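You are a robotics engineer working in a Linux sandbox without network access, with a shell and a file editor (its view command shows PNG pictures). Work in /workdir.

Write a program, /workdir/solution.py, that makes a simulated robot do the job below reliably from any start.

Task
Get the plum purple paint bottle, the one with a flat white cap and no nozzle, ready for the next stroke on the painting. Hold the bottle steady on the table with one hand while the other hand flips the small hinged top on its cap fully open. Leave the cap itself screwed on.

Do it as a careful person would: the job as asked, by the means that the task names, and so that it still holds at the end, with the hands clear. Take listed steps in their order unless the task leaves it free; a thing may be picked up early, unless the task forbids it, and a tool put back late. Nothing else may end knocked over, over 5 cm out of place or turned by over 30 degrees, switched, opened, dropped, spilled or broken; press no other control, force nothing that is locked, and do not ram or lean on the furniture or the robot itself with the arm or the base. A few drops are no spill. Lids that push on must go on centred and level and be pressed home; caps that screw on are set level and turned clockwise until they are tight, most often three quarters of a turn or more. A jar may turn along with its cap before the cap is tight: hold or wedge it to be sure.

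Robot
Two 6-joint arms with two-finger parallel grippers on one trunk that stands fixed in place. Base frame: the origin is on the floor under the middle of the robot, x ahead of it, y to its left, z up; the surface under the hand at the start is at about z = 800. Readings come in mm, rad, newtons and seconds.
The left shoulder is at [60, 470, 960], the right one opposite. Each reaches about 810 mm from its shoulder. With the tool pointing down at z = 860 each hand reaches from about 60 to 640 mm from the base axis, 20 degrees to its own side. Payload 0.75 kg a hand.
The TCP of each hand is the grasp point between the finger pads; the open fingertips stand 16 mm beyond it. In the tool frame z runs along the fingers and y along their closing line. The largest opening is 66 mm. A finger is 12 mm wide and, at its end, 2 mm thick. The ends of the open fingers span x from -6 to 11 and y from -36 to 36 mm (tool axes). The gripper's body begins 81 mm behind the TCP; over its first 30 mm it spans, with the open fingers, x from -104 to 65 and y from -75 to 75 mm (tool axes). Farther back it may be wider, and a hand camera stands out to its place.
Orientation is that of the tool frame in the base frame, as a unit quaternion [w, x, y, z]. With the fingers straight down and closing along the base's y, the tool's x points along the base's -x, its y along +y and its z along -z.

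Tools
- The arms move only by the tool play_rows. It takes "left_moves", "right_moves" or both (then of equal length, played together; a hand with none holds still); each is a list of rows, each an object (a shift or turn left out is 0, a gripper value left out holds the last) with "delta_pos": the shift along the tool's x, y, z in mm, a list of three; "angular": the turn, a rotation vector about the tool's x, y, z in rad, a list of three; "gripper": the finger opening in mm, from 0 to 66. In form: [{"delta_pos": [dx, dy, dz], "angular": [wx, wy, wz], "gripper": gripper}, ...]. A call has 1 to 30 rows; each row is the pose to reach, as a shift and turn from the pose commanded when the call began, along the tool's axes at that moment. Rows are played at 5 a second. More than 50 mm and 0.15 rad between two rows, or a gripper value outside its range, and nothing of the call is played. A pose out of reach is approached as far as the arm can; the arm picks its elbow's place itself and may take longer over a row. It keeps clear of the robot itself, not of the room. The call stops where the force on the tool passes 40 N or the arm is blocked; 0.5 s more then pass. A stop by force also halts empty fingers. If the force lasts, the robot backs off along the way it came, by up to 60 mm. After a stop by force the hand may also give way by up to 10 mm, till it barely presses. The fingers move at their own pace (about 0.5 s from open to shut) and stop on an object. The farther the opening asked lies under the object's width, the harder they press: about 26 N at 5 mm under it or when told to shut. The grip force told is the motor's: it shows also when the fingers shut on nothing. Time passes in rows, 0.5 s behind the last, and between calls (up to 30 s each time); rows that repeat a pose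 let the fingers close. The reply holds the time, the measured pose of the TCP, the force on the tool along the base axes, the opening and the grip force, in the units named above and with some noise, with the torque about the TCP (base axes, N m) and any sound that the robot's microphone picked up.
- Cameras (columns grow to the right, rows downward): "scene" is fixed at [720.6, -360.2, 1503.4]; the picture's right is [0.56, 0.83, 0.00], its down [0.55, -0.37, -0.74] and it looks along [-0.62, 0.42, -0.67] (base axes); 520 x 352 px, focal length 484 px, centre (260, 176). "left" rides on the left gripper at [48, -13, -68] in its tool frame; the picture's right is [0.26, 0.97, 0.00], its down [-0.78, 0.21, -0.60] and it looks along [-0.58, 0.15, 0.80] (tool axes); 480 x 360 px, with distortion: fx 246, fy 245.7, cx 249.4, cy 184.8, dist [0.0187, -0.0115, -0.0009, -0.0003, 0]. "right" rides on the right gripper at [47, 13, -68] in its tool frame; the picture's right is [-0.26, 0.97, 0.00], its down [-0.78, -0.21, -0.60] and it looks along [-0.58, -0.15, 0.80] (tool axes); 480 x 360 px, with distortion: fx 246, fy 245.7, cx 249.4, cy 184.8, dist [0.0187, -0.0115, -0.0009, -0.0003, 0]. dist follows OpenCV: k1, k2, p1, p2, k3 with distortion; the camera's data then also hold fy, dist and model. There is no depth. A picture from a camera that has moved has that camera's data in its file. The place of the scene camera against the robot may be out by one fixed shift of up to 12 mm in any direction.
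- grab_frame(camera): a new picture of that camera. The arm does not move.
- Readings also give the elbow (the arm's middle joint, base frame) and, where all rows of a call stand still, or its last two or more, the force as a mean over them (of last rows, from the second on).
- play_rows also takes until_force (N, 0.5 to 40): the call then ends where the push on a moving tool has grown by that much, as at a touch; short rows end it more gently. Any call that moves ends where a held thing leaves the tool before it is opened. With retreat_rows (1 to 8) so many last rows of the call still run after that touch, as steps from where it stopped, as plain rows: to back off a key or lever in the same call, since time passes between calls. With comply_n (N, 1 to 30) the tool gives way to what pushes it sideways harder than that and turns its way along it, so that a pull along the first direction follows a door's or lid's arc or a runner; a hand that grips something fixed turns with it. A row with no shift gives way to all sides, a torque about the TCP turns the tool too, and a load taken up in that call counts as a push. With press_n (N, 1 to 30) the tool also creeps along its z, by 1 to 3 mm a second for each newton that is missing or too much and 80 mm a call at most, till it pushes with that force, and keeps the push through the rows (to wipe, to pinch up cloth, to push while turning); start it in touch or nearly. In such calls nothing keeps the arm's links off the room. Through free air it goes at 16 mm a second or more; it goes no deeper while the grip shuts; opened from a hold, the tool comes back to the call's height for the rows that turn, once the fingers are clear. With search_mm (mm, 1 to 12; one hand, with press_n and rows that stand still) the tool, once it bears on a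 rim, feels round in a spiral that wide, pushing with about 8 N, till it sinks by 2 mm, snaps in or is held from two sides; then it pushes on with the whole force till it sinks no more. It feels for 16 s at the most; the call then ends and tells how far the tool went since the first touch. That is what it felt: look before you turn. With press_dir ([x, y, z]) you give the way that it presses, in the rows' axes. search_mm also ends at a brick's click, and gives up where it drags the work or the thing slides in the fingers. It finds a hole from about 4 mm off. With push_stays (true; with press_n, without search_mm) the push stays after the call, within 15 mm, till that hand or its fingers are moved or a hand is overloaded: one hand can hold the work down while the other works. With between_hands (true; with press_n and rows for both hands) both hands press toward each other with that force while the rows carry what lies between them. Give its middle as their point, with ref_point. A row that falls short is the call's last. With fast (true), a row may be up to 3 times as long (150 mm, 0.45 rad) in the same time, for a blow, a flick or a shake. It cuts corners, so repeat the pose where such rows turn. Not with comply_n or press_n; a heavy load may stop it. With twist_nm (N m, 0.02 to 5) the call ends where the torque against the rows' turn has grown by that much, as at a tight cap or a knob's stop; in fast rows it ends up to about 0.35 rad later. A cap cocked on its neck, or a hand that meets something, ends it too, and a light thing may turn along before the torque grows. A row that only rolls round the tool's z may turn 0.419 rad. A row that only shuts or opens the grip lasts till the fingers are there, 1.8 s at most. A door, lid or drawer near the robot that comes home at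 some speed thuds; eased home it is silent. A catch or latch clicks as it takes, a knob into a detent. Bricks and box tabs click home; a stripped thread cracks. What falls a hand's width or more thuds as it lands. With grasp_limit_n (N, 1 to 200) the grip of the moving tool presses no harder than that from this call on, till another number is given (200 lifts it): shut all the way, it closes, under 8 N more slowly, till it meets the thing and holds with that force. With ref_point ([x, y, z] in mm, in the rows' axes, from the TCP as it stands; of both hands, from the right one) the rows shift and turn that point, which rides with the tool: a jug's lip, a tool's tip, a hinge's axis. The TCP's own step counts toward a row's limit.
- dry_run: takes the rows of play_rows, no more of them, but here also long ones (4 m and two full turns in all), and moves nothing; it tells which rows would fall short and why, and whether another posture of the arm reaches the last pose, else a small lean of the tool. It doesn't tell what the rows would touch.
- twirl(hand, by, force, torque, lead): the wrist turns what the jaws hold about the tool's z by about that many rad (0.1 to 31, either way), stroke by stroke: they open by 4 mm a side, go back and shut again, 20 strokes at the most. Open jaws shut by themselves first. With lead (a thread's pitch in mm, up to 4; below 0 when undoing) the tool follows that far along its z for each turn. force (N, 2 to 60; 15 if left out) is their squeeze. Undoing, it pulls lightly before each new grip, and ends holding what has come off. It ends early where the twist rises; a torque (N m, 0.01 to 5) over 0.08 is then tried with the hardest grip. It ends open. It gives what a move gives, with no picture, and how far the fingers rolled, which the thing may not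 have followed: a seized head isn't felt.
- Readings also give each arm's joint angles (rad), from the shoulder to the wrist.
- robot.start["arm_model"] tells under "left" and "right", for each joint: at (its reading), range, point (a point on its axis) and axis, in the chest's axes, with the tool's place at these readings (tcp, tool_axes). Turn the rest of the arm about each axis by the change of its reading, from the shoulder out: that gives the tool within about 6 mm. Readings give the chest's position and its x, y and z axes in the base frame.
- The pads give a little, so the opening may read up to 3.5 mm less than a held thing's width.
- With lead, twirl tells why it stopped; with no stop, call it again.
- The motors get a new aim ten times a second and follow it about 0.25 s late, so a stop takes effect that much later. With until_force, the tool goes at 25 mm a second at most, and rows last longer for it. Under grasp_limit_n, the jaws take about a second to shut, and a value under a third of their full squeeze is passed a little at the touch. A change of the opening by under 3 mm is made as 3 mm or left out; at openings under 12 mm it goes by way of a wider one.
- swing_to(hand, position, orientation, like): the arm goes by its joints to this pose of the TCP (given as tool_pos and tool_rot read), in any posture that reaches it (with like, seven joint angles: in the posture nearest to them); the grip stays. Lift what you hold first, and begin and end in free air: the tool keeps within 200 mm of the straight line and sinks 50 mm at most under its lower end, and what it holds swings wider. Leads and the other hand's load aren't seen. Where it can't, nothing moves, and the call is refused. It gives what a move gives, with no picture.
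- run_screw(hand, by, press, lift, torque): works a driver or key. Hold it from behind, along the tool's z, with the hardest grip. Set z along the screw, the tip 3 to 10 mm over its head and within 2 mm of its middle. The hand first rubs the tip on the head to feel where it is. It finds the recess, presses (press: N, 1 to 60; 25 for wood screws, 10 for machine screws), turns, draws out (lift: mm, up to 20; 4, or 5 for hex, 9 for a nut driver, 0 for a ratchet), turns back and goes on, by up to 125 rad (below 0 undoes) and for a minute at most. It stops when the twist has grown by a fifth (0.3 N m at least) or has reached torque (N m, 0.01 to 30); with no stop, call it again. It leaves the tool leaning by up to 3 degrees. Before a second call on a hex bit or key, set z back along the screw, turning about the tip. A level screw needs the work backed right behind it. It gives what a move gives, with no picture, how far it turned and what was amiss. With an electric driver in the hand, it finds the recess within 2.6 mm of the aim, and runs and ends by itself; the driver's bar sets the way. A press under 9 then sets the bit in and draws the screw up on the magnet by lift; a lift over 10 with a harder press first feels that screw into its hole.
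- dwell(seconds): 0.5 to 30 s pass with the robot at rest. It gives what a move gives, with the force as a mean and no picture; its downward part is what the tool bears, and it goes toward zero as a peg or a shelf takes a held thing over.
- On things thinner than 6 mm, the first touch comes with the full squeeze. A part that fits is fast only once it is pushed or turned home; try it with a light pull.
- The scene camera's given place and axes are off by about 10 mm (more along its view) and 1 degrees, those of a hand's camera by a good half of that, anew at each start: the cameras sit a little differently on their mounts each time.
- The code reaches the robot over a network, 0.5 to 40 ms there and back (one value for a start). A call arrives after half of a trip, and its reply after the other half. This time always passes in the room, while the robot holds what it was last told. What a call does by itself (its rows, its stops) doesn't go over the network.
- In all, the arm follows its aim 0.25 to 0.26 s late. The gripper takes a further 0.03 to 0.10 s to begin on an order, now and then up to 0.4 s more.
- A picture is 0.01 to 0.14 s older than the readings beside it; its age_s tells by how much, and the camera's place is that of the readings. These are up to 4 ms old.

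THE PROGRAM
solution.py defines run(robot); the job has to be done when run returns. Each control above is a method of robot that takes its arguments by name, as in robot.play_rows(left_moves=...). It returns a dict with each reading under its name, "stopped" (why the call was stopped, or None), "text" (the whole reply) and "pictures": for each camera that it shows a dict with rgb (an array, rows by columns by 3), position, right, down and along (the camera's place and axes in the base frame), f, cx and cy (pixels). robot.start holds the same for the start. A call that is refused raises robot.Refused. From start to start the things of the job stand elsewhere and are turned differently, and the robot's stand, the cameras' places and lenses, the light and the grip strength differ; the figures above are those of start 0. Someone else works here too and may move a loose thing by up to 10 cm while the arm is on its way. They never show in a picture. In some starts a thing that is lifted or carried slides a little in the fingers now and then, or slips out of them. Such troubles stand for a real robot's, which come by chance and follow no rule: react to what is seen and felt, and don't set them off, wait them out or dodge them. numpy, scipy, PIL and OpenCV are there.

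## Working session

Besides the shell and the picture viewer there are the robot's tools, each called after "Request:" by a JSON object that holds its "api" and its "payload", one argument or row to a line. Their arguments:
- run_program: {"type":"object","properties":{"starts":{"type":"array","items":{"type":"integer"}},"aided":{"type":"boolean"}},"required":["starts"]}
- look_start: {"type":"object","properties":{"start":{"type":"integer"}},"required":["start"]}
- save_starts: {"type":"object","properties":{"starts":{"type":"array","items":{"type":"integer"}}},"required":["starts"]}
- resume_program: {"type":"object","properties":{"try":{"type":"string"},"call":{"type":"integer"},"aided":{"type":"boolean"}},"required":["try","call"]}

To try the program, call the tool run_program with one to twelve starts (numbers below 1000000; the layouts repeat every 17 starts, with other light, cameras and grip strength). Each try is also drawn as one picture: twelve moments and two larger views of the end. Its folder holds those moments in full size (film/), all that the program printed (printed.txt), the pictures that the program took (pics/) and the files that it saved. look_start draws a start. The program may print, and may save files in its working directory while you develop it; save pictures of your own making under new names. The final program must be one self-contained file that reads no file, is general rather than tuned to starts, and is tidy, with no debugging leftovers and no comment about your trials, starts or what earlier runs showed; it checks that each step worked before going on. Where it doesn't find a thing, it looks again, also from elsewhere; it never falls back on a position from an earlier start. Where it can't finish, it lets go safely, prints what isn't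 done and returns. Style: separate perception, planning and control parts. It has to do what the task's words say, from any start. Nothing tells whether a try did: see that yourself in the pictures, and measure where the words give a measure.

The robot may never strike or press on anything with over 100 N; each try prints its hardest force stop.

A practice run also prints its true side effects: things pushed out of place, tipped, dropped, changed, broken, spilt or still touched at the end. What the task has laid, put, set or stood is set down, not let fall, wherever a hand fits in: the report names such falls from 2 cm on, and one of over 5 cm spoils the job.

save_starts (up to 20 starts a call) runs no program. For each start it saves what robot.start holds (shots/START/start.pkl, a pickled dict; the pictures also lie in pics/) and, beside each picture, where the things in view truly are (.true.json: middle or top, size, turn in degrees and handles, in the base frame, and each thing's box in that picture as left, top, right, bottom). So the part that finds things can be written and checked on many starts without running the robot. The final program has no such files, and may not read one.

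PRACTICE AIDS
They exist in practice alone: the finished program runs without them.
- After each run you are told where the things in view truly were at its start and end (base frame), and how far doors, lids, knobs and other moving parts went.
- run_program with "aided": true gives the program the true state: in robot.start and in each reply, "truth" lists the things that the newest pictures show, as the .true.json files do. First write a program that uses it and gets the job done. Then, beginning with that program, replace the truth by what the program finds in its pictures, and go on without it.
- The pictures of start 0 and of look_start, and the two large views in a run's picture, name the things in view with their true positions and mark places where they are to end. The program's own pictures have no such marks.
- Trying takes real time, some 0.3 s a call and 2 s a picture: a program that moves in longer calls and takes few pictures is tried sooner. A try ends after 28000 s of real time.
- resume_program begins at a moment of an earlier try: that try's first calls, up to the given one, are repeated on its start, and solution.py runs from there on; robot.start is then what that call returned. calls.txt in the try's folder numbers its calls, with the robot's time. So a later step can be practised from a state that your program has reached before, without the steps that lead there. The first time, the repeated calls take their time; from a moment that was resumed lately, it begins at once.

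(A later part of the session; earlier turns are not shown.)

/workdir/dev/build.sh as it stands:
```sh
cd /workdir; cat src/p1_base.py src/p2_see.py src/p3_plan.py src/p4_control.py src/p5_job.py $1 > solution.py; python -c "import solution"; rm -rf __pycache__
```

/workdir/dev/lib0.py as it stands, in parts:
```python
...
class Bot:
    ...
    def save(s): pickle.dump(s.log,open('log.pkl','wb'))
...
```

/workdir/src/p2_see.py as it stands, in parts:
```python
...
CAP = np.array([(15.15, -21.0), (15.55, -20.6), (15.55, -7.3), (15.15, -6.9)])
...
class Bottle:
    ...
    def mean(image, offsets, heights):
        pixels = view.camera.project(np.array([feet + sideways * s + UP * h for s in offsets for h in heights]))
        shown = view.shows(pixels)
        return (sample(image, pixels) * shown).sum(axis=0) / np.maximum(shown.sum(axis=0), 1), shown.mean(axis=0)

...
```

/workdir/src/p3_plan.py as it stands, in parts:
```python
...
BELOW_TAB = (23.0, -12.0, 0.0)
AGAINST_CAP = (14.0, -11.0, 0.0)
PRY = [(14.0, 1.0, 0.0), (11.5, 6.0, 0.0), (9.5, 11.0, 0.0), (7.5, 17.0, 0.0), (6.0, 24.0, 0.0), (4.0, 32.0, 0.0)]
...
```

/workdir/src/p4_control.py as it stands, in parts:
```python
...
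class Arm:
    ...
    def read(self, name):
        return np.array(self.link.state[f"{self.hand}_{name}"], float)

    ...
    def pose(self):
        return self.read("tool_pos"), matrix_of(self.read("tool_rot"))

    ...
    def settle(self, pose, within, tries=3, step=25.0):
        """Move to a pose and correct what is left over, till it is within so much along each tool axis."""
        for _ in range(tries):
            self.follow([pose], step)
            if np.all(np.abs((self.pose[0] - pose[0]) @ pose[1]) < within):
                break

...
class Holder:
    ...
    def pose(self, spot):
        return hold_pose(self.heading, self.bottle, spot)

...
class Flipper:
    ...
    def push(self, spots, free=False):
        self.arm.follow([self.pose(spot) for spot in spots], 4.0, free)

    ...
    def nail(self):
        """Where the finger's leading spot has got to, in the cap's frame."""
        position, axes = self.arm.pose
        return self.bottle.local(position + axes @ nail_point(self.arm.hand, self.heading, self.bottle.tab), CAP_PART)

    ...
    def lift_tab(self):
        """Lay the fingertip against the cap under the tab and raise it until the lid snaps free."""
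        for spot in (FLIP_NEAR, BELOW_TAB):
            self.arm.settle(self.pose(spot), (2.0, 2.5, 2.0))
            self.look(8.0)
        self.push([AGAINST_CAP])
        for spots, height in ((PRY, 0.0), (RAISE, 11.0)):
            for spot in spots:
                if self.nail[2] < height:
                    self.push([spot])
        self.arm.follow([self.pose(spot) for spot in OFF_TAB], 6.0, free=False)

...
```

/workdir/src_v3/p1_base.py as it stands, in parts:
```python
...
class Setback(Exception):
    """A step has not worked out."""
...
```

Request:
{"api": "run_program", "payload": {
  "starts": [228,229,230,231,232,233,234,235,236,237,238,239]
}}

```text
start 228: the program ran to its end; ended at 78 s after 58 calls; force stops 0; side effects: none; picture: runs/023_start228/film.png
truly, at the start (base frame, mm): plum paint bottle middle [510.0, 17.0, 880.0], turned 114.0 degrees; plum flip top middle [510.0, 17.0, 967.0], turned to -0.0 degrees (shut 0.0, open 130.0); plum bottle cap middle [510.0, 17.0, 956.0], turned 114.0 degrees; sky blue cup lid middle [681.0, 284.0, 894.0], turned -90.0 degrees
truly, at the end (base frame, mm): plum paint bottle middle [510.0, 17.0, 880.0], turned 114.0 degrees; plum flip top middle [485.0, 6.0, 975.0], turned to 130.0 degrees (shut 0.0, open 130.0); plum bottle cap middle [510.0, 17.0, 956.0], turned 114.0 degrees
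truly, parts that move: plum flip top turns from 0 (shut) to 130 (open) degrees: -0 at the start, -0 to 130 on the way, 130 at the end; teal nozzle tip turns from 0 (shut) to 130 (open) degrees: -0 at the start, -0 to -0 on the way, -0 at the end
Done: the bottle stands free with its hinged top open at about 131 degrees.

start 229: the program ran to its end; ended at 85 s after 61 calls; force stops 0; side effects: none; picture: runs/023_start229/film.png
truly, at the start (base frame, mm): plum paint bottle middle [488.0, -69.0, 880.0], turned 115.0 degrees; plum flip top middle [488.0, -69.0, 967.0], turned to -0.0 degrees (shut 0.0, open 130.0); plum bottle cap middle [488.0, -69.0, 956.0], turned 115.0 degrees
truly, at the end (base frame, mm): plum paint bottle middle [489.0, -69.0, 880.0], turned 113.0 degrees; plum flip top middle [463.0, -79.0, 975.0], turned to 130.0 degrees (shut 0.0, open 130.0); plum bottle cap middle [489.0, -69.0, 956.0], turned 113.0 degrees; sky blue cup lid middle [631.0, 284.0, 894.0], turned -90.0 degrees
truly, parts that move: plum flip top turns from 0 (shut) to 130 (open) degrees: -0 at the start, -0 to 130 on the way, 130 at the end
Done: the bottle stands free with its hinged top open at about 130 degrees.

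start 230: the program ran to its end; ended at 81 s after 56 calls; force stops 0; side effects: none; picture: runs/023_start230/film.png
truly, at the start (base frame, mm): plum paint bottle middle [561.0, 20.0, 880.0], turned -129.0 degrees; plum flip top middle [561.0, 20.0, 967.0], turned to -0.0 degrees (shut 0.0, open 130.0); plum bottle cap middle [561.0, 20.0, 956.0], turned -129.0 degrees
truly, at the end (base frame, mm): plum paint bottle middle [562.0, 19.0, 880.0], turned -130.0 degrees; plum flip top middle [584.0, 2.0, 975.0], turned to 130.0 degrees (shut 0.0, open 130.0); plum bottle cap middle [562.0, 19.0, 956.0], turned -130.0 degrees
truly, parts that move: plum flip top turns from 0 (shut) to 130 (open) degrees: -0 at the start, -0 to 130 on the way, 130 at the end; teal nozzle tip turns from 0 (shut) to 130 (open) degrees: -0 at the start, -0 to -0 on the way, -0 at the end; mint flip top turns from 0 (shut) to 130 (open) degrees: -0 at the start, -0 to -0 on the way, -0 at the end
Done: the bottle stands free with its hinged top open at about 128 degrees.

start 231: the program ran to its end; ended at 79 s after 58 calls; force stops 0; side effects: none; picture: runs/023_start231/film.png
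truly, at the start (base frame, mm): plum paint bottle middle [436.0, -73.0, 880.0], turned 33.0 degrees; plum flip top middle [436.0, -73.0, 967.0], turned to -0.0 degrees (shut 0.0, open 130.0); plum bottle cap middle [436.0, -73.0, 956.0], turned 33.0 degrees
truly, at the end (base frame, mm): plum paint bottle middle [437.0, -74.0, 880.0], turned 33.0 degrees; plum flip top middle [422.0, -51.0, 975.0], turned to 130.0 degrees (shut 0.0, open 130.0); plum bottle cap middle [437.0, -74.0, 956.0], turned 33.0 degrees
truly, parts that move: plum flip top turns from 0 (shut) to 130 (open) degrees: -0 at the start, -0 to 130 on the way, 130 at the end; teal nozzle tip turns from 0 (shut) to 130 (open) degrees: -0 at the start, -0 to -0 on the way, -0 at the end
Done: the bottle stands free with its hinged top open at about 131 degrees.

start 232: the program ran to its end; ended at 77 s after 55 calls; force stops 0; side effects: none; picture: runs/023_start232/film.png
truly, at the start (base frame, mm): plum paint bottle middle [326.0, -19.0, 880.0], turned -12.0 degrees; plum flip top middle [326.0, -19.0, 967.0], turned to -0.0 degrees (shut 0.0, open 130.0); plum bottle cap middle [326.0, -19.0, 956.0], turned -12.0 degrees
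truly, at the end (base frame, mm): plum paint bottle middle [326.0, -19.0, 880.0], turned -13.0 degrees; plum flip top middle [332.0, 8.0, 975.0], turned to 130.0 degrees (shut 0.0, open 130.0); plum bottle cap middle [326.0, -19.0, 956.0], turned -13.0 degrees; sky blue cup lid middle [581.0, 384.0, 894.0], turned -90.0 degrees; sky blue paint cup middle [581.0, 384.0, 847.0], turned -90.0 degrees
truly, parts that move: plum flip top turns from 0 (shut) to 130 (open) degrees: -0 at the start, -0 to 130 on the way, 130 at the end
Done: the bottle stands free with its hinged top open at about 125 degrees.

start 233: the program ran to its end; ended at 80 s after 60 calls; force stops 0; side effects: none; picture: runs/023_start233/film.png
truly, at the start (base frame, mm): plum paint bottle middle [438.0, 38.0, 880.0], turned -122.0 degrees; plum flip top middle [438.0, 38.0, 967.0], turned to -0.0 degrees (shut 0.0, open 130.0); plum bottle cap middle [438.0, 38.0, 956.0], turned -122.0 degrees; sky blue cup lid middle [631.0, 334.0, 894.0], turned -90.0 degrees
truly, at the end (base frame, mm): plum paint bottle middle [439.0, 37.0, 880.0], turned -121.0 degrees; plum flip top middle [463.0, 23.0, 975.0], turned to 130.0 degrees (shut 0.0, open 130.0); plum bottle cap middle [439.0, 37.0, 956.0], turned -121.0 degrees
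truly, parts that move: plum flip top turns from 0 (shut) to 130 (open) degrees: -0 at the start, -0 to 130 on the way, 130 at the end
Done: the bottle stands free with its hinged top open at about 126 degrees.

start 234: the program ran to its end; ended at 85 s after 63 calls; force stops 0; side effects: none; picture: runs/023_start234/film.png
truly, at the start (base frame, mm): plum paint bottle middle [414.0, -93.0, 880.0], turned 118.0 degrees; plum flip top middle [414.0, -93.0, 967.0], turned to -0.0 degrees (shut 0.0, open 130.0); plum bottle cap middle [414.0, -93.0, 956.0], turned 118.0 degrees; sky blue cup lid middle [631.0, 334.0, 894.0], turned -90.0 degrees; aqua cup lid middle [673.0, 413.0, 886.0], turned 10.0 degrees; sky blue paint cup middle [631.0, 334.0, 847.0], turned -90.0 degrees; mint flip top middle [747.0, 426.0, 969.0], turned to -0.0 degrees (shut 0.0, open 130.0); mint bottle cap middle [747.0, 426.0, 957.0], turned -70.0 degrees; aqua paint cup middle [673.0, 413.0, 843.0], turned 10.0 degrees; viridian cup lid middle [719.0, 332.0, 898.0], turned -50.0 degrees; teal nozzle tip middle [780.0, 361.0, 990.0], turned to -0.0 degrees (shut 0.0, open 130.0); mint paint bottle middle [747.0, 426.0, 881.0], turned -70.0 degrees; teal nozzle cap middle [784.0, 372.0, 972.0], turned 158.0 degrees; viridian paint cup middle [719.0, 331.0, 849.0], turned -50.0 degrees
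truly, at the end (base frame, mm): plum paint bottle middle [413.0, -94.0, 880.0], turned 118.0 degrees; plum flip top middle [389.0, -107.0, 975.0], turned to 129.4 degrees (shut 0.0, open 130.0); plum bottle cap middle [413.0, -94.0, 956.0], turned 118.0 degrees; sky blue cup lid middle [631.0, 334.0, 894.0], turned -90.0 degrees
truly, parts that move: plum flip top turns from 0 (shut) to 130 (open) degrees: -0 at the start, -0 to 129.4 on the way, 129.4 at the end; mint flip top turns from 0 (shut) to 130 (open) degrees: -0 at the start, -0 to -0 on the way, -0 at the end; teal nozzle tip turns from 0 (shut) to 130 (open) degrees: -0 at the start, -0 to -0 on the way, -0 at the end
Done: the bottle stands free with its hinged top open at about 130 degrees.

start 235: the program ran to its end; ended at 91 s after 67 calls; force stops 0; side effects: none; picture: runs/023_start235/film.png
truly, at the start (base frame, mm): plum paint bottle middle [358.0, -127.0, 880.0], turned -95.0 degrees; plum flip top middle [358.0, -127.0, 967.0], turned to -0.0 degrees (shut 0.0, open 130.0); plum bottle cap middle [358.0, -127.0, 956.0], turned -95.0 degrees; sky blue cup lid middle [581.0, 334.0, 894.0], turned -90.0 degrees; aqua cup lid middle [623.0, 413.0, 886.0], turned 10.0 degrees; mint flip top middle [697.0, 426.0, 969.0], turned to -0.0 degrees (shut 0.0, open 130.0); sky blue paint cup middle [581.0, 334.0, 847.0], turned -90.0 degrees; mint bottle cap middle [697.0, 426.0, 957.0], turned -70.0 degrees
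truly, at the end (base frame, mm): plum paint bottle middle [358.0, -127.0, 880.0], turned -94.0 degrees; plum flip top middle [385.0, -129.0, 975.0], turned to 130.0 degrees (shut 0.0, open 130.0); plum bottle cap middle [358.0, -127.0, 956.0], turned -94.0 degrees; sky blue cup lid middle [581.0, 334.0, 894.0], turned -90.0 degrees; sky blue paint cup middle [581.0, 334.0, 847.0], turned -90.0 degrees
truly, parts that move: plum flip top turns from 0 (shut) to 130 (open) degrees: -0 at the start, -0 to 130 on the way, 130 at the end; mint flip top turns from 0 (shut) to 130 (open) degrees: -0 at the start, -0 to -0 on the way, -0 at the end
Done: the bottle stands free with its hinged top open at about 124 degrees.

start 236: the program ran to its end; ended at 76 s after 54 calls; force stops 0; side effects: none; picture: runs/023_start236/film.png
truly, at the start (base frame, mm): plum paint bottle middle [444.0, -74.0, 880.0], turned -86.0 degrees; plum flip top middle [444.0, -74.0, 967.0], turned to -0.0 degrees (shut 0.0, open 130.0); plum bottle cap middle [444.0, -74.0, 956.0], turned -86.0 degrees
truly, at the end (base frame, mm): plum paint bottle middle [446.0, -74.0, 880.0], turned -85.0 degrees; plum flip top middle [473.0, -72.0, 975.0], turned to 130.0 degrees (shut 0.0, open 130.0); plum bottle cap middle [446.0, -74.0, 956.0], turned -85.0 degrees
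truly, parts that move: plum flip top turns from 0 (shut) to 130 (open) degrees: -0 at the start, -0 to 130 on the way, 130 at the end
Done: the bottle stands free with its hinged top open at about 128 degrees.

start 237: the program ran to its end; ended at 75 s after 52 calls; force stops 0; side effects: none; picture: runs/023_start237/film.png
truly, at the start (base frame, mm): plum paint bottle middle [428.0, -26.0, 880.0], turned -19.0 degrees; plum flip top middle [428.0, -26.0, 967.0], turned to -0.0 degrees (shut 0.0, open 130.0); plum bottle cap middle [428.0, -26.0, 956.0], turned -19.0 degrees
truly, at the end (base frame, mm): plum paint bottle middle [430.0, -26.0, 880.0], turned -19.0 degrees; plum flip top middle [439.0, 1.0, 975.0], turned to 130.0 degrees (shut 0.0, open 130.0); plum bottle cap middle [430.0, -26.0, 956.0], turned -19.0 degrees; sky blue cup lid middle [581.0, 384.0, 894.0], turned -90.0 degrees
truly, parts that move: plum flip top turns from 0 (shut) to 130 (open) degrees: -0 at the start, -0 to 130 on the way, 130 at the end
Done: the bottle stands free with its hinged top open at about 129 degrees.

start 238: the program ran to its end; ended at 75 s after 56 calls; force stops 0; side effects: none; picture: runs/023_start238/film.png
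truly, at the start (base frame, mm): plum paint bottle middle [435.0, -69.0, 880.0], turned -51.0 degrees; plum flip top middle [435.0, -69.0, 967.0], turned to -0.0 degrees (shut 0.0, open 130.0); plum bottle cap middle [435.0, -69.0, 956.0], turned -51.0 degrees
truly, at the end (base frame, mm): plum paint bottle middle [436.0, -69.0, 880.0], turned -50.0 degrees; plum flip top middle [457.0, -51.0, 975.0], turned to 130.0 degrees (shut 0.0, open 130.0); plum bottle cap middle [436.0, -69.0, 956.0], turned -50.0 degrees; sky blue cup lid middle [631.0, 284.0, 894.0], turned -90.0 degrees
truly, parts that move: plum flip top turns from 0 (shut) to 130 (open) degrees: -0 at the start, -0 to 130 on the way, 130 at the end
Done: the bottle stands free with its hinged top open at about 129 degrees.

start 239: the program ran to its end; ended at 85 s after 59 calls; force stops 0; side effects: none; picture: runs/023_start239/film.png
truly, at the start (base frame, mm): plum paint bottle middle [529.0, -114.0, 880.0], turned 122.0 degrees; plum flip top middle [529.0, -114.0, 967.0], turned to -0.0 degrees (shut 0.0, open 130.0); plum bottle cap middle [529.0, -114.0, 956.0], turned 122.0 degrees; sky blue cup lid middle [631.0, 284.0, 894.0], turned -90.0 degrees
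truly, at the end (base frame, mm): plum paint bottle middle [530.0, -114.0, 880.0], turned 122.0 degrees; plum flip top middle [506.0, -129.0, 975.0], turned to 130.0 degrees (shut 0.0, open 130.0); plum bottle cap middle [530.0, -114.0, 956.0], turned 122.0 degrees; sky blue cup lid middle [631.0, 284.0, 894.0], turned -90.0 degrees
truly, parts that move: plum flip top turns from 0 (shut) to 130 (open) degrees: -0 at the start, -0 to 130 on the way, 130 at the end
Done: the bottle stands free with its hinged top open at about 131 degrees.
```

```bash
cd /workdir && ls runs/022_start227 runs/022_start227/pics | tr '\n' ' '; sed -n 28,75p runs/022_start227/calls.txt | cut -c1-220
```

```text
runs/022_start227: calls.txt film film.png pics printed.txt solution.py  runs/022_start227/pics: 000_left.json 000_left.png 000_right.json 000_right.png 000_scene.json 000_scene.png 003_scene.json 003_scene.png 004_left.json 004_left.png 005_right.json 005_right.png 009_left.json 009_left.png 015_right.json 015_right.png 018_left.json 018_left.png 020_left.json 020_left.png 022_left.json 022_left.png 025_left.json 025_left.png 029_left.json 029_left.png 031_left.json 031_left.png 035_right.json 035_right.png 041_right.json 041_right.png 043_right.json 043_right.png 045_right.json 045_right.png 052_right.json 052_right.png 056_right.json 056_right.png 060_right.json 060_right.png 066_right.json 066_right.png 072_right.json 072_right.png 074_right.json 074_right.png 078_right.json 078_right.png 088_scene.json 088_scene.png 089_left.json 089_left.png 090_right.json 090_right.png 28 39.6 s play_rows
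29 39.6 s grab_frame
30 41.3 s swing_to
31 44.1 s swing_to
32 45.0 s swing_to
33 45.9 s play_rows
34 45.9 s grab_frame
35 47.6 s play_rows
36 47.6 s grab_frame
37 48.9 s play_rows
38 48.9 s grab_frame
39 50.4 s play_rows
40 52.1 s play_rows
41 54.1 s play_rows
42 55.6 s play_rows
43 55.6 s grab_frame
44 57.3 s play_rows
45 58.0 s play_rows
46 58.8 s play_rows
47 58.8 s grab_frame
48 60.1 s play_rows
49 60.9 s play_rows
50 60.9 s grab_frame
51 62.6 s play_rows
52 63.5 s play_rows
53 64.8 s play_rows
54 66.4 s play_rows
55 66.4 s grab_frame
56 67.9 s play_rows
57 68.8 s play_rows
58 70.5 s play_rows
59 72.5 s play_rows
60 72.5 s grab_frame
61 74.4 s play_rows
62 74.4 s grab_frame
63 76.4 s play_rows
64 78.3 s play_rows
65 78.3 s grab_frame
66 80.7 s play_rows
67 81.8 s play_rows
68 83.3 s play_rows
69 85.2 s play_rows
70 87.3 s play_rows
71 90.9 s swing_to
72 93.2 s swing_to
73 93.2 s grab_frame
74 94.7 s grab_frame
75 96.1 s grab_frame
```

View /workdir/runs/022_start227/film.png

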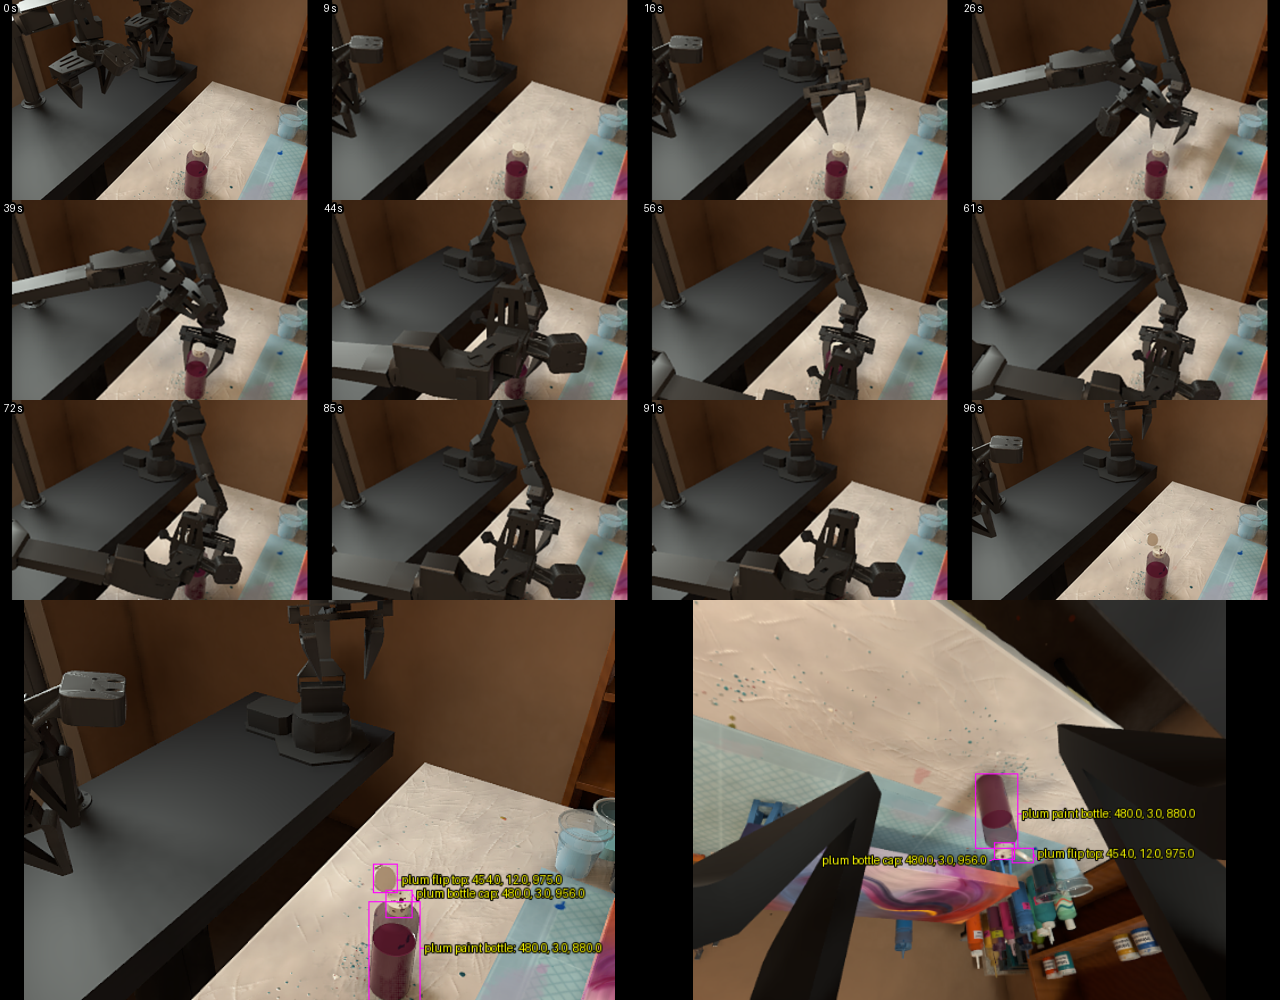

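```bash
cd /workdir && python - <<'EOF'
from PIL import Image,ImageDraw
n=['043','045','052','056','060','066']
M=Image.new('RGB',(480*3,360*2))
for i,k in enumerate(n):
    im=Image.open(f'runs/022_start227/pics/{k}_right.png').convert('RGB');ImageDraw.Draw(im).text((5,5),k,fill='yellow');M.paste(im,(i%3*480,i//3*360))
M.save('dev/m.png')
EOF
```

```text
(no output)
```

View /workdir/dev/m.png

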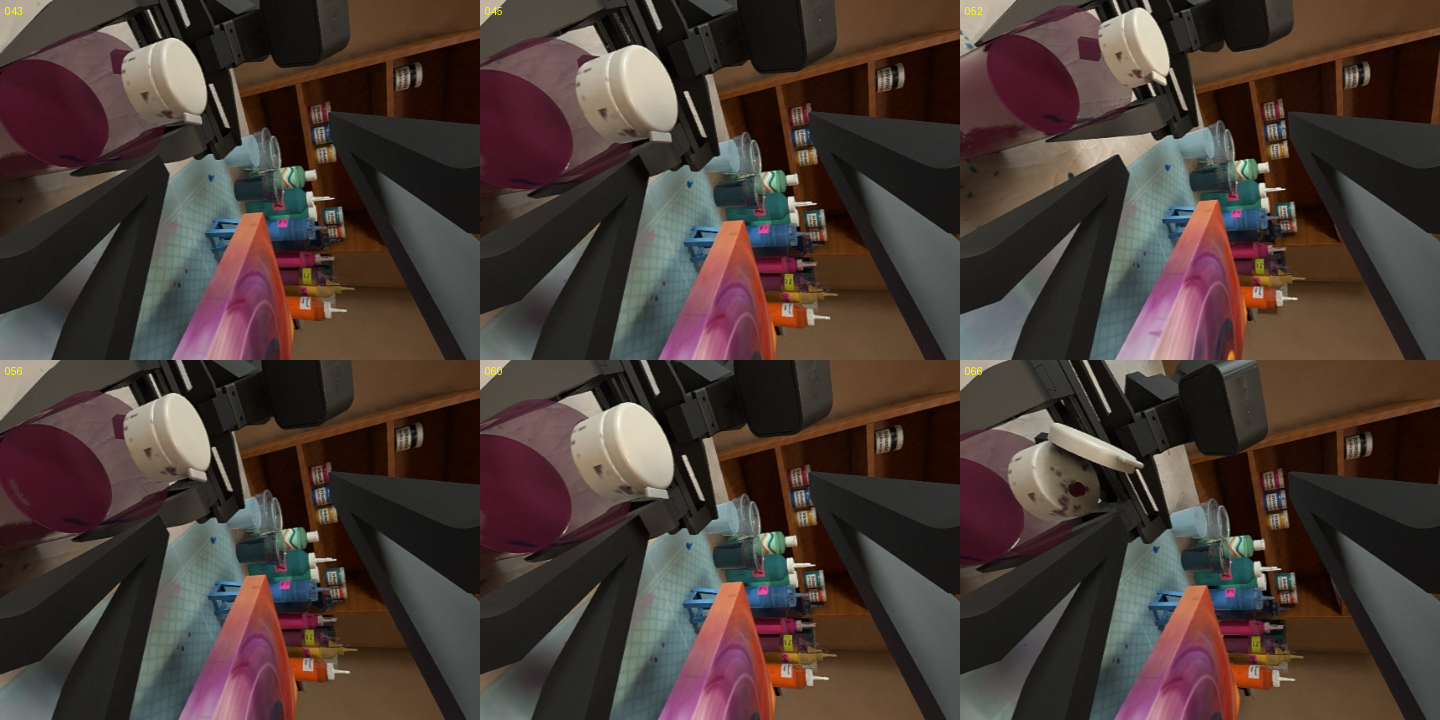

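```bash
cd /workdir && cat > solution.py <<'EOF'
import numpy as np
from PIL import Image
def run(robot):
    s=robot.start
    print({k:s[k] for k in s if k.startswith('right_') or k in('stopped','clock')})
    r=robot.grab_frame(camera='right')
    Image.fromarray(r['pictures']['right']['rgb']).save('probe.png')
    print([(t['name'],t.get('centre'),t.get('now'),t.get('tilt')) for t in r.get('truth',[]) if 'plum' in t['name']])
EOF
```

```text
(no output)
```

Request:
{"api": "resume_program", "payload": {
  "try": "022_start227",
  "call": 37,
  "aided": true
}}

```text
start 227: the program ran to its end; ended at 49 s after 1 calls; force stops 0; side effects: bottle plum is still touched; picture: runs/024_start227/film.png
truly, at the start (base frame, mm): plum paint bottle middle [478.0, 5.0, 880.0], turned 70.0 degrees; plum flip top middle [478.0, 5.0, 967.0], turned to -0.0 degrees (shut 0.0, open 130.0); plum bottle cap middle [478.0, 5.0, 956.0], turned 70.0 degrees
truly, at the end (base frame, mm): plum paint bottle middle [479.0, 5.0, 880.0], turned 70.0 degrees; plum flip top middle [479.0, 5.0, 967.0], turned to -0.0 degrees (shut 0.0, open 130.0); plum bottle cap middle [479.0, 5.0, 957.0], turned 70.0 degrees; canvas riser middle [726.0, 224.0, 830.0], turned -90.0 degrees; long painted canvas middle [852.0, -55.0, 878.0], turned -90.0 degrees; sky blue cup lid middle [631.0, 384.0, 894.0], turned -90.0 degrees; sky blue paint cup middle [631.0, 384.0, 847.0], turned -90.0 degrees; absorbent pad middle [888.0, 68.0, 800.0], its own corners [[587.0, 359.0, 800.0], [587.0, -223.0, 801.0], [1188.0, -223.0, 801.0], [1188.0, 359.0, 800.0]], 100% lying open; viridian cup lid middle [719.0, 382.0, 898.0], turned -50.0 degrees; viridian paint cup middle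 [719.0, 381.0, 849.0], turned -50.0 degrees
truly, parts that move: plum flip top turns from 0 (shut) to 130 (open) degrees: -0 at the start, -0 to -0 on the way, -0 at the end; teal nozzle tip turns from 0 (shut) to 130 (open) degrees: -0 at the start, -0 to -0 on the way, -0 at the end; mint flip top turns from 0 (shut) to 130 (open) degrees: -0 at the start, -0 to -0 on the way, -0 at the end
{'stopped': None, 'clock': 48.9, 'right_tool_pos': [506.6, -2.6, 983.2], 'right_tool_rot': [-0.072, -0.089, 0.783, 0.612], 'right_ft_force': [-22.7, -13.5, 1.0], 'right_wrist_torque': [-0.01, 0.0, 0.34], 'right_finger_gap': 65.9, 'right_grip_force': 0.0, 'right_joint angles': [0.517, 0.901, 0.0, 0.897, 1.388, 1.244, -0.161], 'right_elbow': [296.9, -335.9, 1099.0]}
[('plum paint bottle', [479.0, 5.0, 880.0], None, 0), ('plum flip top', [479.0, 5.0, 967.0], -0.0, None), ('plum bottle cap', [479.0, 5.0, 957.0], None, 0)]
```

Request:
{"api": "resume_program", "payload": {
  "try": "022_start227",
  "call": 39,
  "aided": true
}}

```text
start 227: the program ran to its end; ended at 50 s after 1 calls; force stops 0; side effects: bottle plum is still touched; bottle plum/cap is still touched; picture: runs/025_start227/film.png
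truly, at the start (base frame, mm): plum paint bottle middle [478.0, 5.0, 880.0], turned 70.0 degrees; plum flip top middle [478.0, 5.0, 967.0], turned to -0.0 degrees (shut 0.0, open 130.0); plum bottle cap middle [478.0, 5.0, 956.0], turned 70.0 degrees
truly, at the end (base frame, mm): plum paint bottle middle [479.0, 5.0, 880.0], turned 70.0 degrees; plum flip top middle [479.0, 5.0, 967.0], turned to -0.0 degrees (shut 0.0, open 130.0); plum bottle cap middle [479.0, 5.0, 957.0], turned 70.0 degrees; canvas riser middle [726.0, 224.0, 830.0], turned -90.0 degrees; long painted canvas middle [852.0, -55.0, 878.0], turned -90.0 degrees; sky blue cup lid middle [631.0, 384.0, 894.0], turned -90.0 degrees; sky blue paint cup middle [631.0, 384.0, 847.0], turned -90.0 degrees; absorbent pad middle [888.0, 68.0, 800.0], its own corners [[587.0, 359.0, 800.0], [587.0, -223.0, 801.0], [1188.0, -223.0, 801.0], [1188.0, 359.0, 800.0]], 100% lying open; viridian cup lid middle [719.0, 382.0, 898.0], turned -50.0 degrees; viridian paint cup middle [719.0, 381.0, 849.0], turned -50.0 degrees
truly, parts that move: plum flip top turns from 0 (shut) to 130 (open) degrees: -0 at the start, -0 to -0 on the way, -0 at the end
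{'stopped': None, 'clock': 50.4, 'right_tool_pos': [500.4, -2.5, 976.3], 'right_tool_rot': [-0.074, -0.085, 0.787, 0.607], 'right_ft_force': [28.5, 15.1, -5.8], 'right_wrist_torque': [-0.04, -0.05, 0.32], 'right_finger_gap': 65.9, 'right_grip_force': 0.0, 'right_joint angles': [0.524, 0.881, 0.0, 0.951, 1.389, 1.229, -0.18], 'right_elbow': [292.9, -334.9, 1105.0]}
[('plum paint bottle', [479.0, 5.0, 880.0], None, 0), ('plum flip top', [479.0, 5.0, 967.0], -0.0, None), ('plum bottle cap', [479.0, 5.0, 957.0], None, 0)]
```

Request:
{"api": "resume_program", "payload": {
  "try": "022_start227",
  "call": 40,
  "aided": true
}}

```text
start 227: the program ran to its end; ended at 52 s after 1 calls; force stops 0; side effects: bottle plum is still touched; bottle plum/cap is still touched; picture: runs/026_start227/film.png
truly, at the start (base frame, mm): plum paint bottle middle [478.0, 5.0, 880.0], turned 70.0 degrees; plum flip top middle [478.0, 5.0, 967.0], turned to -0.0 degrees (shut 0.0, open 130.0); plum bottle cap middle [478.0, 5.0, 956.0], turned 70.0 degrees
truly, at the end (base frame, mm): plum paint bottle middle [479.0, 4.0, 882.0], turned 70.0 degrees; plum flip top middle [477.0, 6.0, 969.0], turned to -0.0 degrees (shut 0.0, open 130.0); plum bottle cap middle [477.0, 6.0, 958.0], turned 70.0 degrees; canvas riser middle [726.0, 224.0, 830.0], turned -90.0 degrees; long painted canvas middle [852.0, -55.0, 878.0], turned -90.0 degrees; sky blue cup lid middle [631.0, 384.0, 894.0], turned -90.0 degrees; sky blue paint cup middle [631.0, 384.0, 847.0], turned -90.0 degrees; absorbent pad middle [888.0, 68.0, 800.0], its own corners [[587.0, 359.0, 800.0], [587.0, -223.0, 801.0], [1188.0, -223.0, 801.0], [1188.0, 359.0, 800.0]], 100% lying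 open; viridian cup lid middle [719.0, 382.0, 898.0], turned -50.0 degrees; viridian paint cup middle [719.0, 381.0, 849.0], turned -50.0 degrees
truly, parts that move: plum flip top turns from 0 (shut) to 130 (open) degrees: -0 at the start, -0 to -0 on the way, -0 at the end
{'stopped': None, 'clock': 52.1, 'right_tool_pos': [498.8, -0.7, 979.4], 'right_tool_rot': [-0.075, -0.089, 0.79, 0.601], 'right_ft_force': [-10.4, -5.0, -16.9], 'right_wrist_torque': [0.06, -0.3, -0.43], 'right_finger_gap': 65.9, 'right_grip_force': 0.1, 'right_joint angles': [0.527, 0.88, 0.0, 0.935, 1.367, 1.232, -0.159], 'right_elbow': [292.9, -333.9, 1105.0]}
[('plum paint bottle', [479.0, 4.0, 882.0], None, 2), ('plum flip top', [477.0, 6.0, 969.0], -0.0, None), ('plum bottle cap', [477.0, 6.0, 958.0], None, 2)]
```

Request:
{"api": "resume_program", "payload": {
  "try": "022_start227",
  "call": 41,
  "aided": true
}}

```text
start 227: the program ran to its end; ended at 54 s after 1 calls; force stops 1, the hardest at 40 N; side effects: bottle plum is still touched; bottle plum/cap is still touched; picture: runs/027_start227/film.png
truly, at the start (base frame, mm): plum paint bottle middle [478.0, 5.0, 880.0], turned 70.0 degrees; plum flip top middle [478.0, 5.0, 967.0], turned to -0.0 degrees (shut 0.0, open 130.0); plum bottle cap middle [478.0, 5.0, 956.0], turned 70.0 degrees
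truly, at the end (base frame, mm): plum paint bottle middle [477.0, 3.0, 881.0], turned 69.0 degrees; plum flip top middle [474.0, 4.0, 968.0], turned to -0.0 degrees (shut 0.0, open 130.0); plum bottle cap middle [474.0, 4.0, 957.0], turned 69.0 degrees; canvas riser middle [726.0, 224.0, 830.0], turned -90.0 degrees; long painted canvas middle [852.0, -55.0, 878.0], turned -90.0 degrees; sky blue cup lid middle [631.0, 384.0, 894.0], turned -90.0 degrees; sky blue paint cup middle [631.0, 384.0, 847.0], turned -90.0 degrees; absorbent pad middle [888.0, 68.0, 800.0], its own corners [[587.0, 359.0, 800.0], [587.0, -223.0, 801.0], [1188.0, -223.0, 801.0], [1188.0, 359.0, 800.0]], 100% lying open; viridian cup lid middle [719.0, 382.0, 898.0], turned -50.0 degrees
truly, parts that move: plum flip top turns from 0 (shut) to 130 (open) degrees: -0 at the start, -0 to -0 on the way, -0 at the end
{'stopped': 'stopped in row 6 (right hand): the force on the tool passed its limit at 40 N (the readings are from after the stop); the commanded pose is now the measured one', 'clock': 54.1, 'right_tool_pos': [496.3, -3.0, 977.1], 'right_tool_rot': [-0.082, -0.082, 0.793, 0.598], 'right_ft_force': [-10.3, -5.1, -1.9], 'right_wrist_torque': [0.1, -0.07, -0.26], 'right_finger_gap': 65.9, 'right_grip_force': 0.0, 'right_joint angles': [0.527, 0.867, 0.0, 0.962, 1.367, 1.23, -0.154], 'right_elbow': [290.9, -335.9, 1108.0]}
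[('plum paint bottle', [477.0, 3.0, 881.0], None, 2), ('plum flip top', [474.0, 4.0, 968.0], -0.0, None), ('plum bottle cap', [474.0, 4.0, 957.0], None, 2)]
```

```bash
cd /workdir && cp final_v2.py solution.py; ls runs | tail -5
```

```text
023_start239
024_start227
025_start227
026_start227
027_start227
```

```bash
cd /workdir && cat > dev/against.py <<'EOF'
import glob,re,sys,numpy as np
R=[]
for d in sorted(sum([glob.glob(p) for p in sys.argv[1:]],[])):
    try: L=open(d+'/notes.txt').read().split('\n')
    except FileNotFoundError: continue
    for i,l in enumerate(L):
        if ' push (14.00 -11.00' in l:
            n=np.array(re.findall(r'nail \[([^\]]*)\]',l)[0].split(),float)
            F=np.array(re.findall(r'F \(([^)]*)\)',L[i-1])[0].split(),float)
            R.append((n[2],n[0],n[1],np.linalg.norm(F),d[5:],int(d.split('start')[1])%17))
A=np.array([r[:4] for r in R]);print(len(A),'mean',A.mean(0).round(1),'sd',A.std(0).round(1))
R.sort()
for r in R[:6]+R[-6:]: print('z %.1f out %.1f side %.1f F %.0f %s L%d'%r)
EOF
python dev/against.py 'runs/01[678]*' 'runs/02[01]*'
```

```text
49 mean [-11.7  15.2   0.2  22.8] sd [1.2 1.3 0.8 5.8]
z -14.8 out 16.0 side 0.1 F 29 017_start155 L2
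z -14.1 out 15.1 side 0.3 F 29 016_start138 L2
z -13.8 out 16.9 side 1.4 F 30 016_start143 L7
z -13.8 out 17.7 side -0.6 F 31 018_start765431 L6
z -13.7 out 15.6 side 0.3 F 27 018_start5002 L4
z -13.5 out 16.1 side 0.7 F 27 017_start157 L4
z -10.3 out 14.1 side 0.3 F 17 016_start139 L3
z -10.2 out 15.9 side 1.2 F 28 017_start154 L1
z -10.0 out 16.0 side -0.2 F 30 017_start137 L1
z -9.8 out 13.7 side -1.3 F 19 017_start151 L15
z -9.7 out 17.8 side 1.4 F 30 016_start144 L8
z -9.6 out 17.3 side 0.0 F 30 018_start5005 L7
```

```bash
cd /workdir && python - <<'EOF'
p='src/p3_plan.py'
s=open(p).read()
s=s.replace('''AGAINST_CAP = (14.0''','''BESIDE_CAP = (19.5, -11.0, 0.0)
AGAINST_CAP = (14.0''')
open(p,'w').write(s)
p='src/p4_control.py'
s=open(p).read()
a='''        self.push([AGAINST_CAP])
'''
assert s.count(a)==1
s=s.replace(a,'''        self.arm.settle(self.pose(BESIDE_CAP), (3.0, 2.5, 3.0))
        self.push([AGAINST_CAP])
        if self.nail[2] < CAP[0, 1] + 4.0:
            raise Setback("the finger came so low that it might catch under the cap")
''')
open(p,'w').write(s)
EOF
sh dev/build.sh dev/dbg.py
```

```text
(no output)
```

Request:
{"api": "run_program", "payload": {
  "starts": [227,155,138,143,765431,5002,144,5005,218,235,234,213],
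  "aided": true
}}

```text
start 227: the program ran to its end; ended at 82 s after 60 calls; force stops 0; side effects: none; picture: runs/028_start227/film.png
truly, at the start (base frame, mm): plum paint bottle middle [478.0, 5.0, 880.0], turned 70.0 degrees; plum flip top middle [478.0, 5.0, 967.0], turned to -0.0 degrees (shut 0.0, open 130.0); plum bottle cap middle [478.0, 5.0, 956.0], turned 70.0 degrees
truly, at the end (base frame, mm): plum paint bottle middle [480.0, 5.0, 880.0], turned 73.0 degrees; plum flip top middle [454.0, 13.0, 975.0], turned to 130.0 degrees (shut 0.0, open 130.0); plum bottle cap middle [480.0, 5.0, 956.0], turned 73.0 degrees
truly, parts that move: plum flip top turns from 0 (shut) to 130 (open) degrees: -0 at the start, -0 to 130 on the way, 130 at the end; teal nozzle tip turns from 0 (shut) to 130 (open) degrees: -0 at the start, -0 to -0 on the way, -0 at the end; mint flip top turns from 0 (shut) to 130 (open) degrees: -0 at the start, -0 to -0 on the way, -0 at the end
Done: the bottle stands free with its hinged top open at about 130 degrees.

start 155: the program ran to its end; ended at 82 s after 59 calls; force stops 0; side effects: none; picture: runs/028_start155/film.png
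truly, at the start (base frame, mm): plum paint bottle middle [378.0, -60.0, 880.0], turned 100.0 degrees; plum flip top middle [378.0, -60.0, 967.0], turned to -0.0 degrees (shut 0.0, open 130.0); plum bottle cap middle [378.0, -60.0, 956.0], turned 100.0 degrees
truly, at the end (base frame, mm): plum paint bottle middle [379.0, -60.0, 880.0], turned 100.0 degrees; plum flip top middle [352.0, -64.0, 975.0], turned to 130.0 degrees (shut 0.0, open 130.0); plum bottle cap middle [379.0, -60.0, 956.0], turned 100.0 degrees
truly, parts that move: plum flip top turns from 0 (shut) to 130 (open) degrees: -0 at the start, -0 to 130 on the way, 130 at the end
Done: the bottle stands free with its hinged top open at about 131 degrees.

start 138: the program ran to its end; ended at 85 s after 62 calls; force stops 0; side effects: none; picture: runs/028_start138/film.png
truly, at the start (base frame, mm): plum paint bottle middle [378.0, -60.0, 880.0], turned 100.0 degrees; plum flip top middle [378.0, -60.0, 967.0], turned to -0.0 degrees (shut 0.0, open 130.0); plum bottle cap middle [378.0, -60.0, 956.0], turned 100.0 degrees
truly, at the end (base frame, mm): plum paint bottle middle [378.0, -60.0, 880.0], turned 100.0 degrees; plum flip top middle [351.0, -65.0, 975.0], turned to 130.0 degrees (shut 0.0, open 130.0); plum bottle cap middle [378.0, -60.0, 956.0], turned 100.0 degrees
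truly, parts that move: plum flip top turns from 0 (shut) to 130 (open) degrees: -0 at the start, -0 to 130 on the way, 130 at the end
Done: the bottle stands free with its hinged top open at about 130 degrees.

start 143: the program ran to its end; ended at 80 s after 61 calls; force stops 0; side effects: none; picture: runs/028_start143/film.png
truly, at the start (base frame, mm): plum paint bottle middle [510.0, 17.0, 880.0], turned 114.0 degrees; plum flip top middle [510.0, 17.0, 967.0], turned to -0.0 degrees (shut 0.0, open 130.0); plum bottle cap middle [510.0, 17.0, 956.0], turned 114.0 degrees
truly, at the end (base frame, mm): plum paint bottle middle [510.0, 17.0, 880.0], turned 113.0 degrees; plum flip top middle [485.0, 6.0, 975.0], turned to 130.0 degrees (shut 0.0, open 130.0); plum bottle cap middle [510.0, 17.0, 956.0], turned 113.0 degrees
truly, parts that move: plum flip top turns from 0 (shut) to 130 (open) degrees: -0 at the start, -0 to 130 on the way, 130 at the end; teal nozzle tip turns from 0 (shut) to 130 (open) degrees: -0 at the start, -0 to -0 on the way, -0 at the end
Done: the bottle stands free with its hinged top open at about 130 degrees.

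start 765431: the program ran to its end; ended at 82 s after 59 calls; force stops 0; side effects: none; picture: runs/028_start765431/film.png
truly, at the start (base frame, mm): plum paint bottle middle [478.0, 5.0, 880.0], turned 70.0 degrees; plum flip top middle [478.0, 5.0, 967.0], turned to -0.0 degrees (shut 0.0, open 130.0); plum bottle cap middle [478.0, 5.0, 956.0], turned 70.0 degrees
truly, at the end (base frame, mm): plum paint bottle middle [479.0, 4.0, 880.0], turned 70.0 degrees; plum flip top middle [453.0, 13.0, 975.0], turned to 130.0 degrees (shut 0.0, open 130.0); plum bottle cap middle [479.0, 4.0, 956.0], turned 70.0 degrees
truly, parts that move: plum flip top turns from 0 (shut) to 130 (open) degrees: -0 at the start, -0 to 130 on the way, 130 at the end; teal nozzle tip turns from 0 (shut) to 130 (open) degrees: -0 at the start, -0 to -0 on the way, -0 at the end; mint flip top turns from 0 (shut) to 130 (open) degrees: -0 at the start, -0 to -0 on the way, -0 at the end
Done: the bottle stands free with its hinged top open at about 130 degrees.

start 5002: the program ran to its end; ended at 82 s after 61 calls; force stops 0; side effects: none; picture: runs/028_start5002/film.png
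truly, at the start (base frame, mm): plum paint bottle middle [408.0, -25.0, 880.0], turned 82.0 degrees; plum flip top middle [408.0, -25.0, 967.0], turned to -0.0 degrees (shut 0.0, open 130.0); plum bottle cap middle [408.0, -25.0, 956.0], turned 82.0 degrees
truly, at the end (base frame, mm): plum paint bottle middle [407.0, -25.0, 880.0], turned 82.0 degrees; plum flip top middle [380.0, -21.0, 975.0], turned to 130.0 degrees (shut 0.0, open 130.0); plum bottle cap middle [407.0, -25.0, 956.0], turned 82.0 degrees
truly, parts that move: plum flip top turns from 0 (shut) to 130 (open) degrees: -0 at the start, -0 to 130 on the way, 130 at the end
Done: the bottle stands free with its hinged top open at about 130 degrees.

start 144: the program ran to its end; ended at 88 s after 67 calls; force stops 0; side effects: none; picture: runs/028_start144/film.png
truly, at the start (base frame, mm): plum paint bottle middle [488.0, -69.0, 880.0], turned 115.0 degrees; plum flip top middle [488.0, -69.0, 967.0], turned to -0.0 degrees (shut 0.0, open 130.0); plum bottle cap middle [488.0, -69.0, 956.0], turned 115.0 degrees
truly, at the end (base frame, mm): plum paint bottle middle [487.0, -69.0, 880.0], turned 114.0 degrees; plum flip top middle [462.0, -81.0, 975.0], turned to 130.0 degrees (shut 0.0, open 130.0); plum bottle cap middle [487.0, -69.0, 956.0], turned 114.0 degrees; sky blue cup lid middle [631.0, 284.0, 894.0], turned -90.0 degrees
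truly, parts that move: plum flip top turns from 0 (shut) to 130 (open) degrees: -0 at the start, -0 to 130 on the way, 130 at the end
Done: the bottle stands free with its hinged top open at about 130 degrees.

start 5005: the program ran to its end; ended at 92 s after 63 calls; force stops 0; side effects: none; picture: runs/028_start5005/film.png
truly, at the start (base frame, mm): plum paint bottle middle [510.0, 17.0, 880.0], turned 114.0 degrees; plum flip top middle [510.0, 17.0, 967.0], turned to -0.0 degrees (shut 0.0, open 130.0); plum bottle cap middle [510.0, 17.0, 956.0], turned 114.0 degrees
truly, at the end (base frame, mm): plum paint bottle middle [511.0, 17.0, 880.0], turned 114.0 degrees; plum flip top middle [485.0, 6.0, 975.0], turned to 130.0 degrees (shut 0.0, open 130.0); plum bottle cap middle [511.0, 17.0, 956.0], turned 114.0 degrees
truly, parts that move: plum flip top turns from 0 (shut) to 130 (open) degrees: -0 at the start, -0 to 130 on the way, 130 at the end; teal nozzle tip turns from 0 (shut) to 130 (open) degrees: -0 at the start, -0 to -0 on the way, -0 at the end; mint flip top turns from 0 (shut) to 130 (open) degrees: -0 at the start, -0 to -0 on the way, -0 at the end
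Done: the bottle stands free with its hinged top open at about 131 degrees.

start 218: the program ran to its end; ended at 82 s after 60 calls; force stops 0; side effects: none; picture: runs/028_start218/film.png
truly, at the start (base frame, mm): plum paint bottle middle [358.0, -127.0, 880.0], turned -95.0 degrees; plum flip top middle [358.0, -127.0, 967.0], turned to -0.0 degrees (shut 0.0, open 130.0); plum bottle cap middle [358.0, -127.0, 956.0], turned -95.0 degrees
truly, at the end (base frame, mm): plum paint bottle middle [359.0, -127.0, 880.0], turned -95.0 degrees; plum flip top middle [387.0, -130.0, 975.0], turned to 130.0 degrees (shut 0.0, open 130.0); plum bottle cap middle [359.0, -127.0, 956.0], turned -95.0 degrees; sky blue cup lid middle [581.0, 334.0, 894.0], turned -90.0 degrees; sky blue paint cup middle [581.0, 334.0, 847.0], turned -90.0 degrees
truly, parts that move: plum flip top turns from 0 (shut) to 130 (open) degrees: -0 at the start, -0 to 130 on the way, 130 at the end
Done: the bottle stands free with its hinged top open at about 128 degrees.

start 235: the program ran to its end; ended at 81 s after 60 calls; force stops 0; side effects: none; picture: runs/028_start235/film.png
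truly, at the start (base frame, mm): plum paint bottle middle [358.0, -127.0, 880.0], turned -95.0 degrees; plum flip top middle [358.0, -127.0, 967.0], turned to -0.0 degrees (shut 0.0, open 130.0); plum bottle cap middle [358.0, -127.0, 956.0], turned -95.0 degrees; sky blue cup lid middle [581.0, 334.0, 894.0], turned -90.0 degrees; aqua cup lid middle [623.0, 413.0, 886.0], turned 10.0 degrees; mint flip top middle [697.0, 426.0, 969.0], turned to -0.0 degrees (shut 0.0, open 130.0); sky blue paint cup middle [581.0, 334.0, 847.0], turned -90.0 degrees; mint bottle cap middle [697.0, 426.0, 957.0], turned -70.0 degrees
truly, at the end (base frame, mm): plum paint bottle middle [359.0, -125.0, 880.0], turned -95.0 degrees; plum flip top middle [387.0, -128.0, 975.0], turned to 130.0 degrees (shut 0.0, open 130.0); plum bottle cap middle [359.0, -125.0, 956.0], turned -95.0 degrees; sky blue cup lid middle [581.0, 334.0, 894.0], turned -90.0 degrees; sky blue paint cup middle [581.0, 334.0, 847.0], turned -90.0 degrees
truly, parts that move: plum flip top turns from 0 (shut) to 130 (open) degrees: -0 at the start, -0 to 130 on the way, 130 at the end; mint flip top turns from 0 (shut) to 130 (open) degrees: -0 at the start, -0 to -0 on the way, -0 at the end
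Done: the bottle stands free with its hinged top open at about 126 degrees.

start 234: the program ran to its end; ended at 86 s after 64 calls; force stops 0; side effects: none; picture: runs/028_start234/film.png
truly, at the start (base frame, mm): plum paint bottle middle [414.0, -93.0, 880.0], turned 118.0 degrees; plum flip top middle [414.0, -93.0, 967.0], turned to -0.0 degrees (shut 0.0, open 130.0); plum bottle cap middle [414.0, -93.0, 956.0], turned 118.0 degrees; sky blue cup lid middle [631.0, 334.0, 894.0], turned -90.0 degrees; aqua cup lid middle [673.0, 413.0, 886.0], turned 10.0 degrees; sky blue paint cup middle [631.0, 334.0, 847.0], turned -90.0 degrees; mint flip top middle [747.0, 426.0, 969.0], turned to -0.0 degrees (shut 0.0, open 130.0); mint bottle cap middle [747.0, 426.0, 957.0], turned -70.0 degrees; aqua paint cup middle [673.0, 413.0, 843.0], turned 10.0 degrees; viridian cup lid middle [719.0, 332.0, 898.0], turned -50.0 degrees; teal nozzle tip middle [780.0, 361.0, 990.0], turned to -0.0 degrees (shut 0.0, open 130.0); mint paint bottle middle [747.0, 426.0, 881.0], turned -70.0 degrees; teal nozzle cap middle [784.0, 372.0, 972.0], turned 158.0 degrees; viridian paint cup middle [719.0, 331.0, 849.0], turned -50.0 degrees
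truly, at the end (base frame, mm): plum paint bottle middle [416.0, -92.0, 880.0], turned 118.0 degrees; plum flip top middle [392.0, -104.0, 975.0], turned to 130.0 degrees (shut 0.0, open 130.0); plum bottle cap middle [416.0, -92.0, 956.0], turned 118.0 degrees; sky blue cup lid middle [631.0, 334.0, 894.0], turned -90.0 degrees
truly, parts that move: plum flip top turns from 0 (shut) to 130 (open) degrees: -0 at the start, -0 to 130 on the way, 130 at the end; mint flip top turns from 0 (shut) to 130 (open) degrees: -0 at the start, -0 to -0 on the way, -0 at the end; teal nozzle tip turns from 0 (shut) to 130 (open) degrees: -0 at the start, -0 to -0 on the way, -0 at the end
Done: the bottle stands free with its hinged top open at about 131 degrees.

start 213: the program ran to its end; ended at 80 s after 58 calls; force stops 0; side effects: none; picture: runs/028_start213/film.png
truly, at the start (base frame, mm): plum paint bottle middle [561.0, 20.0, 880.0], turned -129.0 degrees; plum flip top middle [561.0, 20.0, 967.0], turned to -0.0 degrees (shut 0.0, open 130.0); plum bottle cap middle [561.0, 20.0, 956.0], turned -129.0 degrees
truly, at the end (base frame, mm): plum paint bottle middle [563.0, 20.0, 880.0], turned -129.0 degrees; plum flip top middle [584.0, 3.0, 975.0], turned to 130.0 degrees (shut 0.0, open 130.0); plum bottle cap middle [563.0, 20.0, 956.0], turned -129.0 degrees
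truly, parts that move: plum flip top turns from 0 (shut) to 130 (open) degrees: -0 at the start, -0 to 130 on the way, 130 at the end; teal nozzle tip turns from 0 (shut) to 130 (open) degrees: -0 at the start, -0 to -0 on the way, -0 at the end; mint flip top turns from 0 (shut) to 130 (open) degrees: -0 at the start, -0 to -0 on the way, -0 at the end
Done: the bottle stands free with its hinged top open at about 127 degrees.
```

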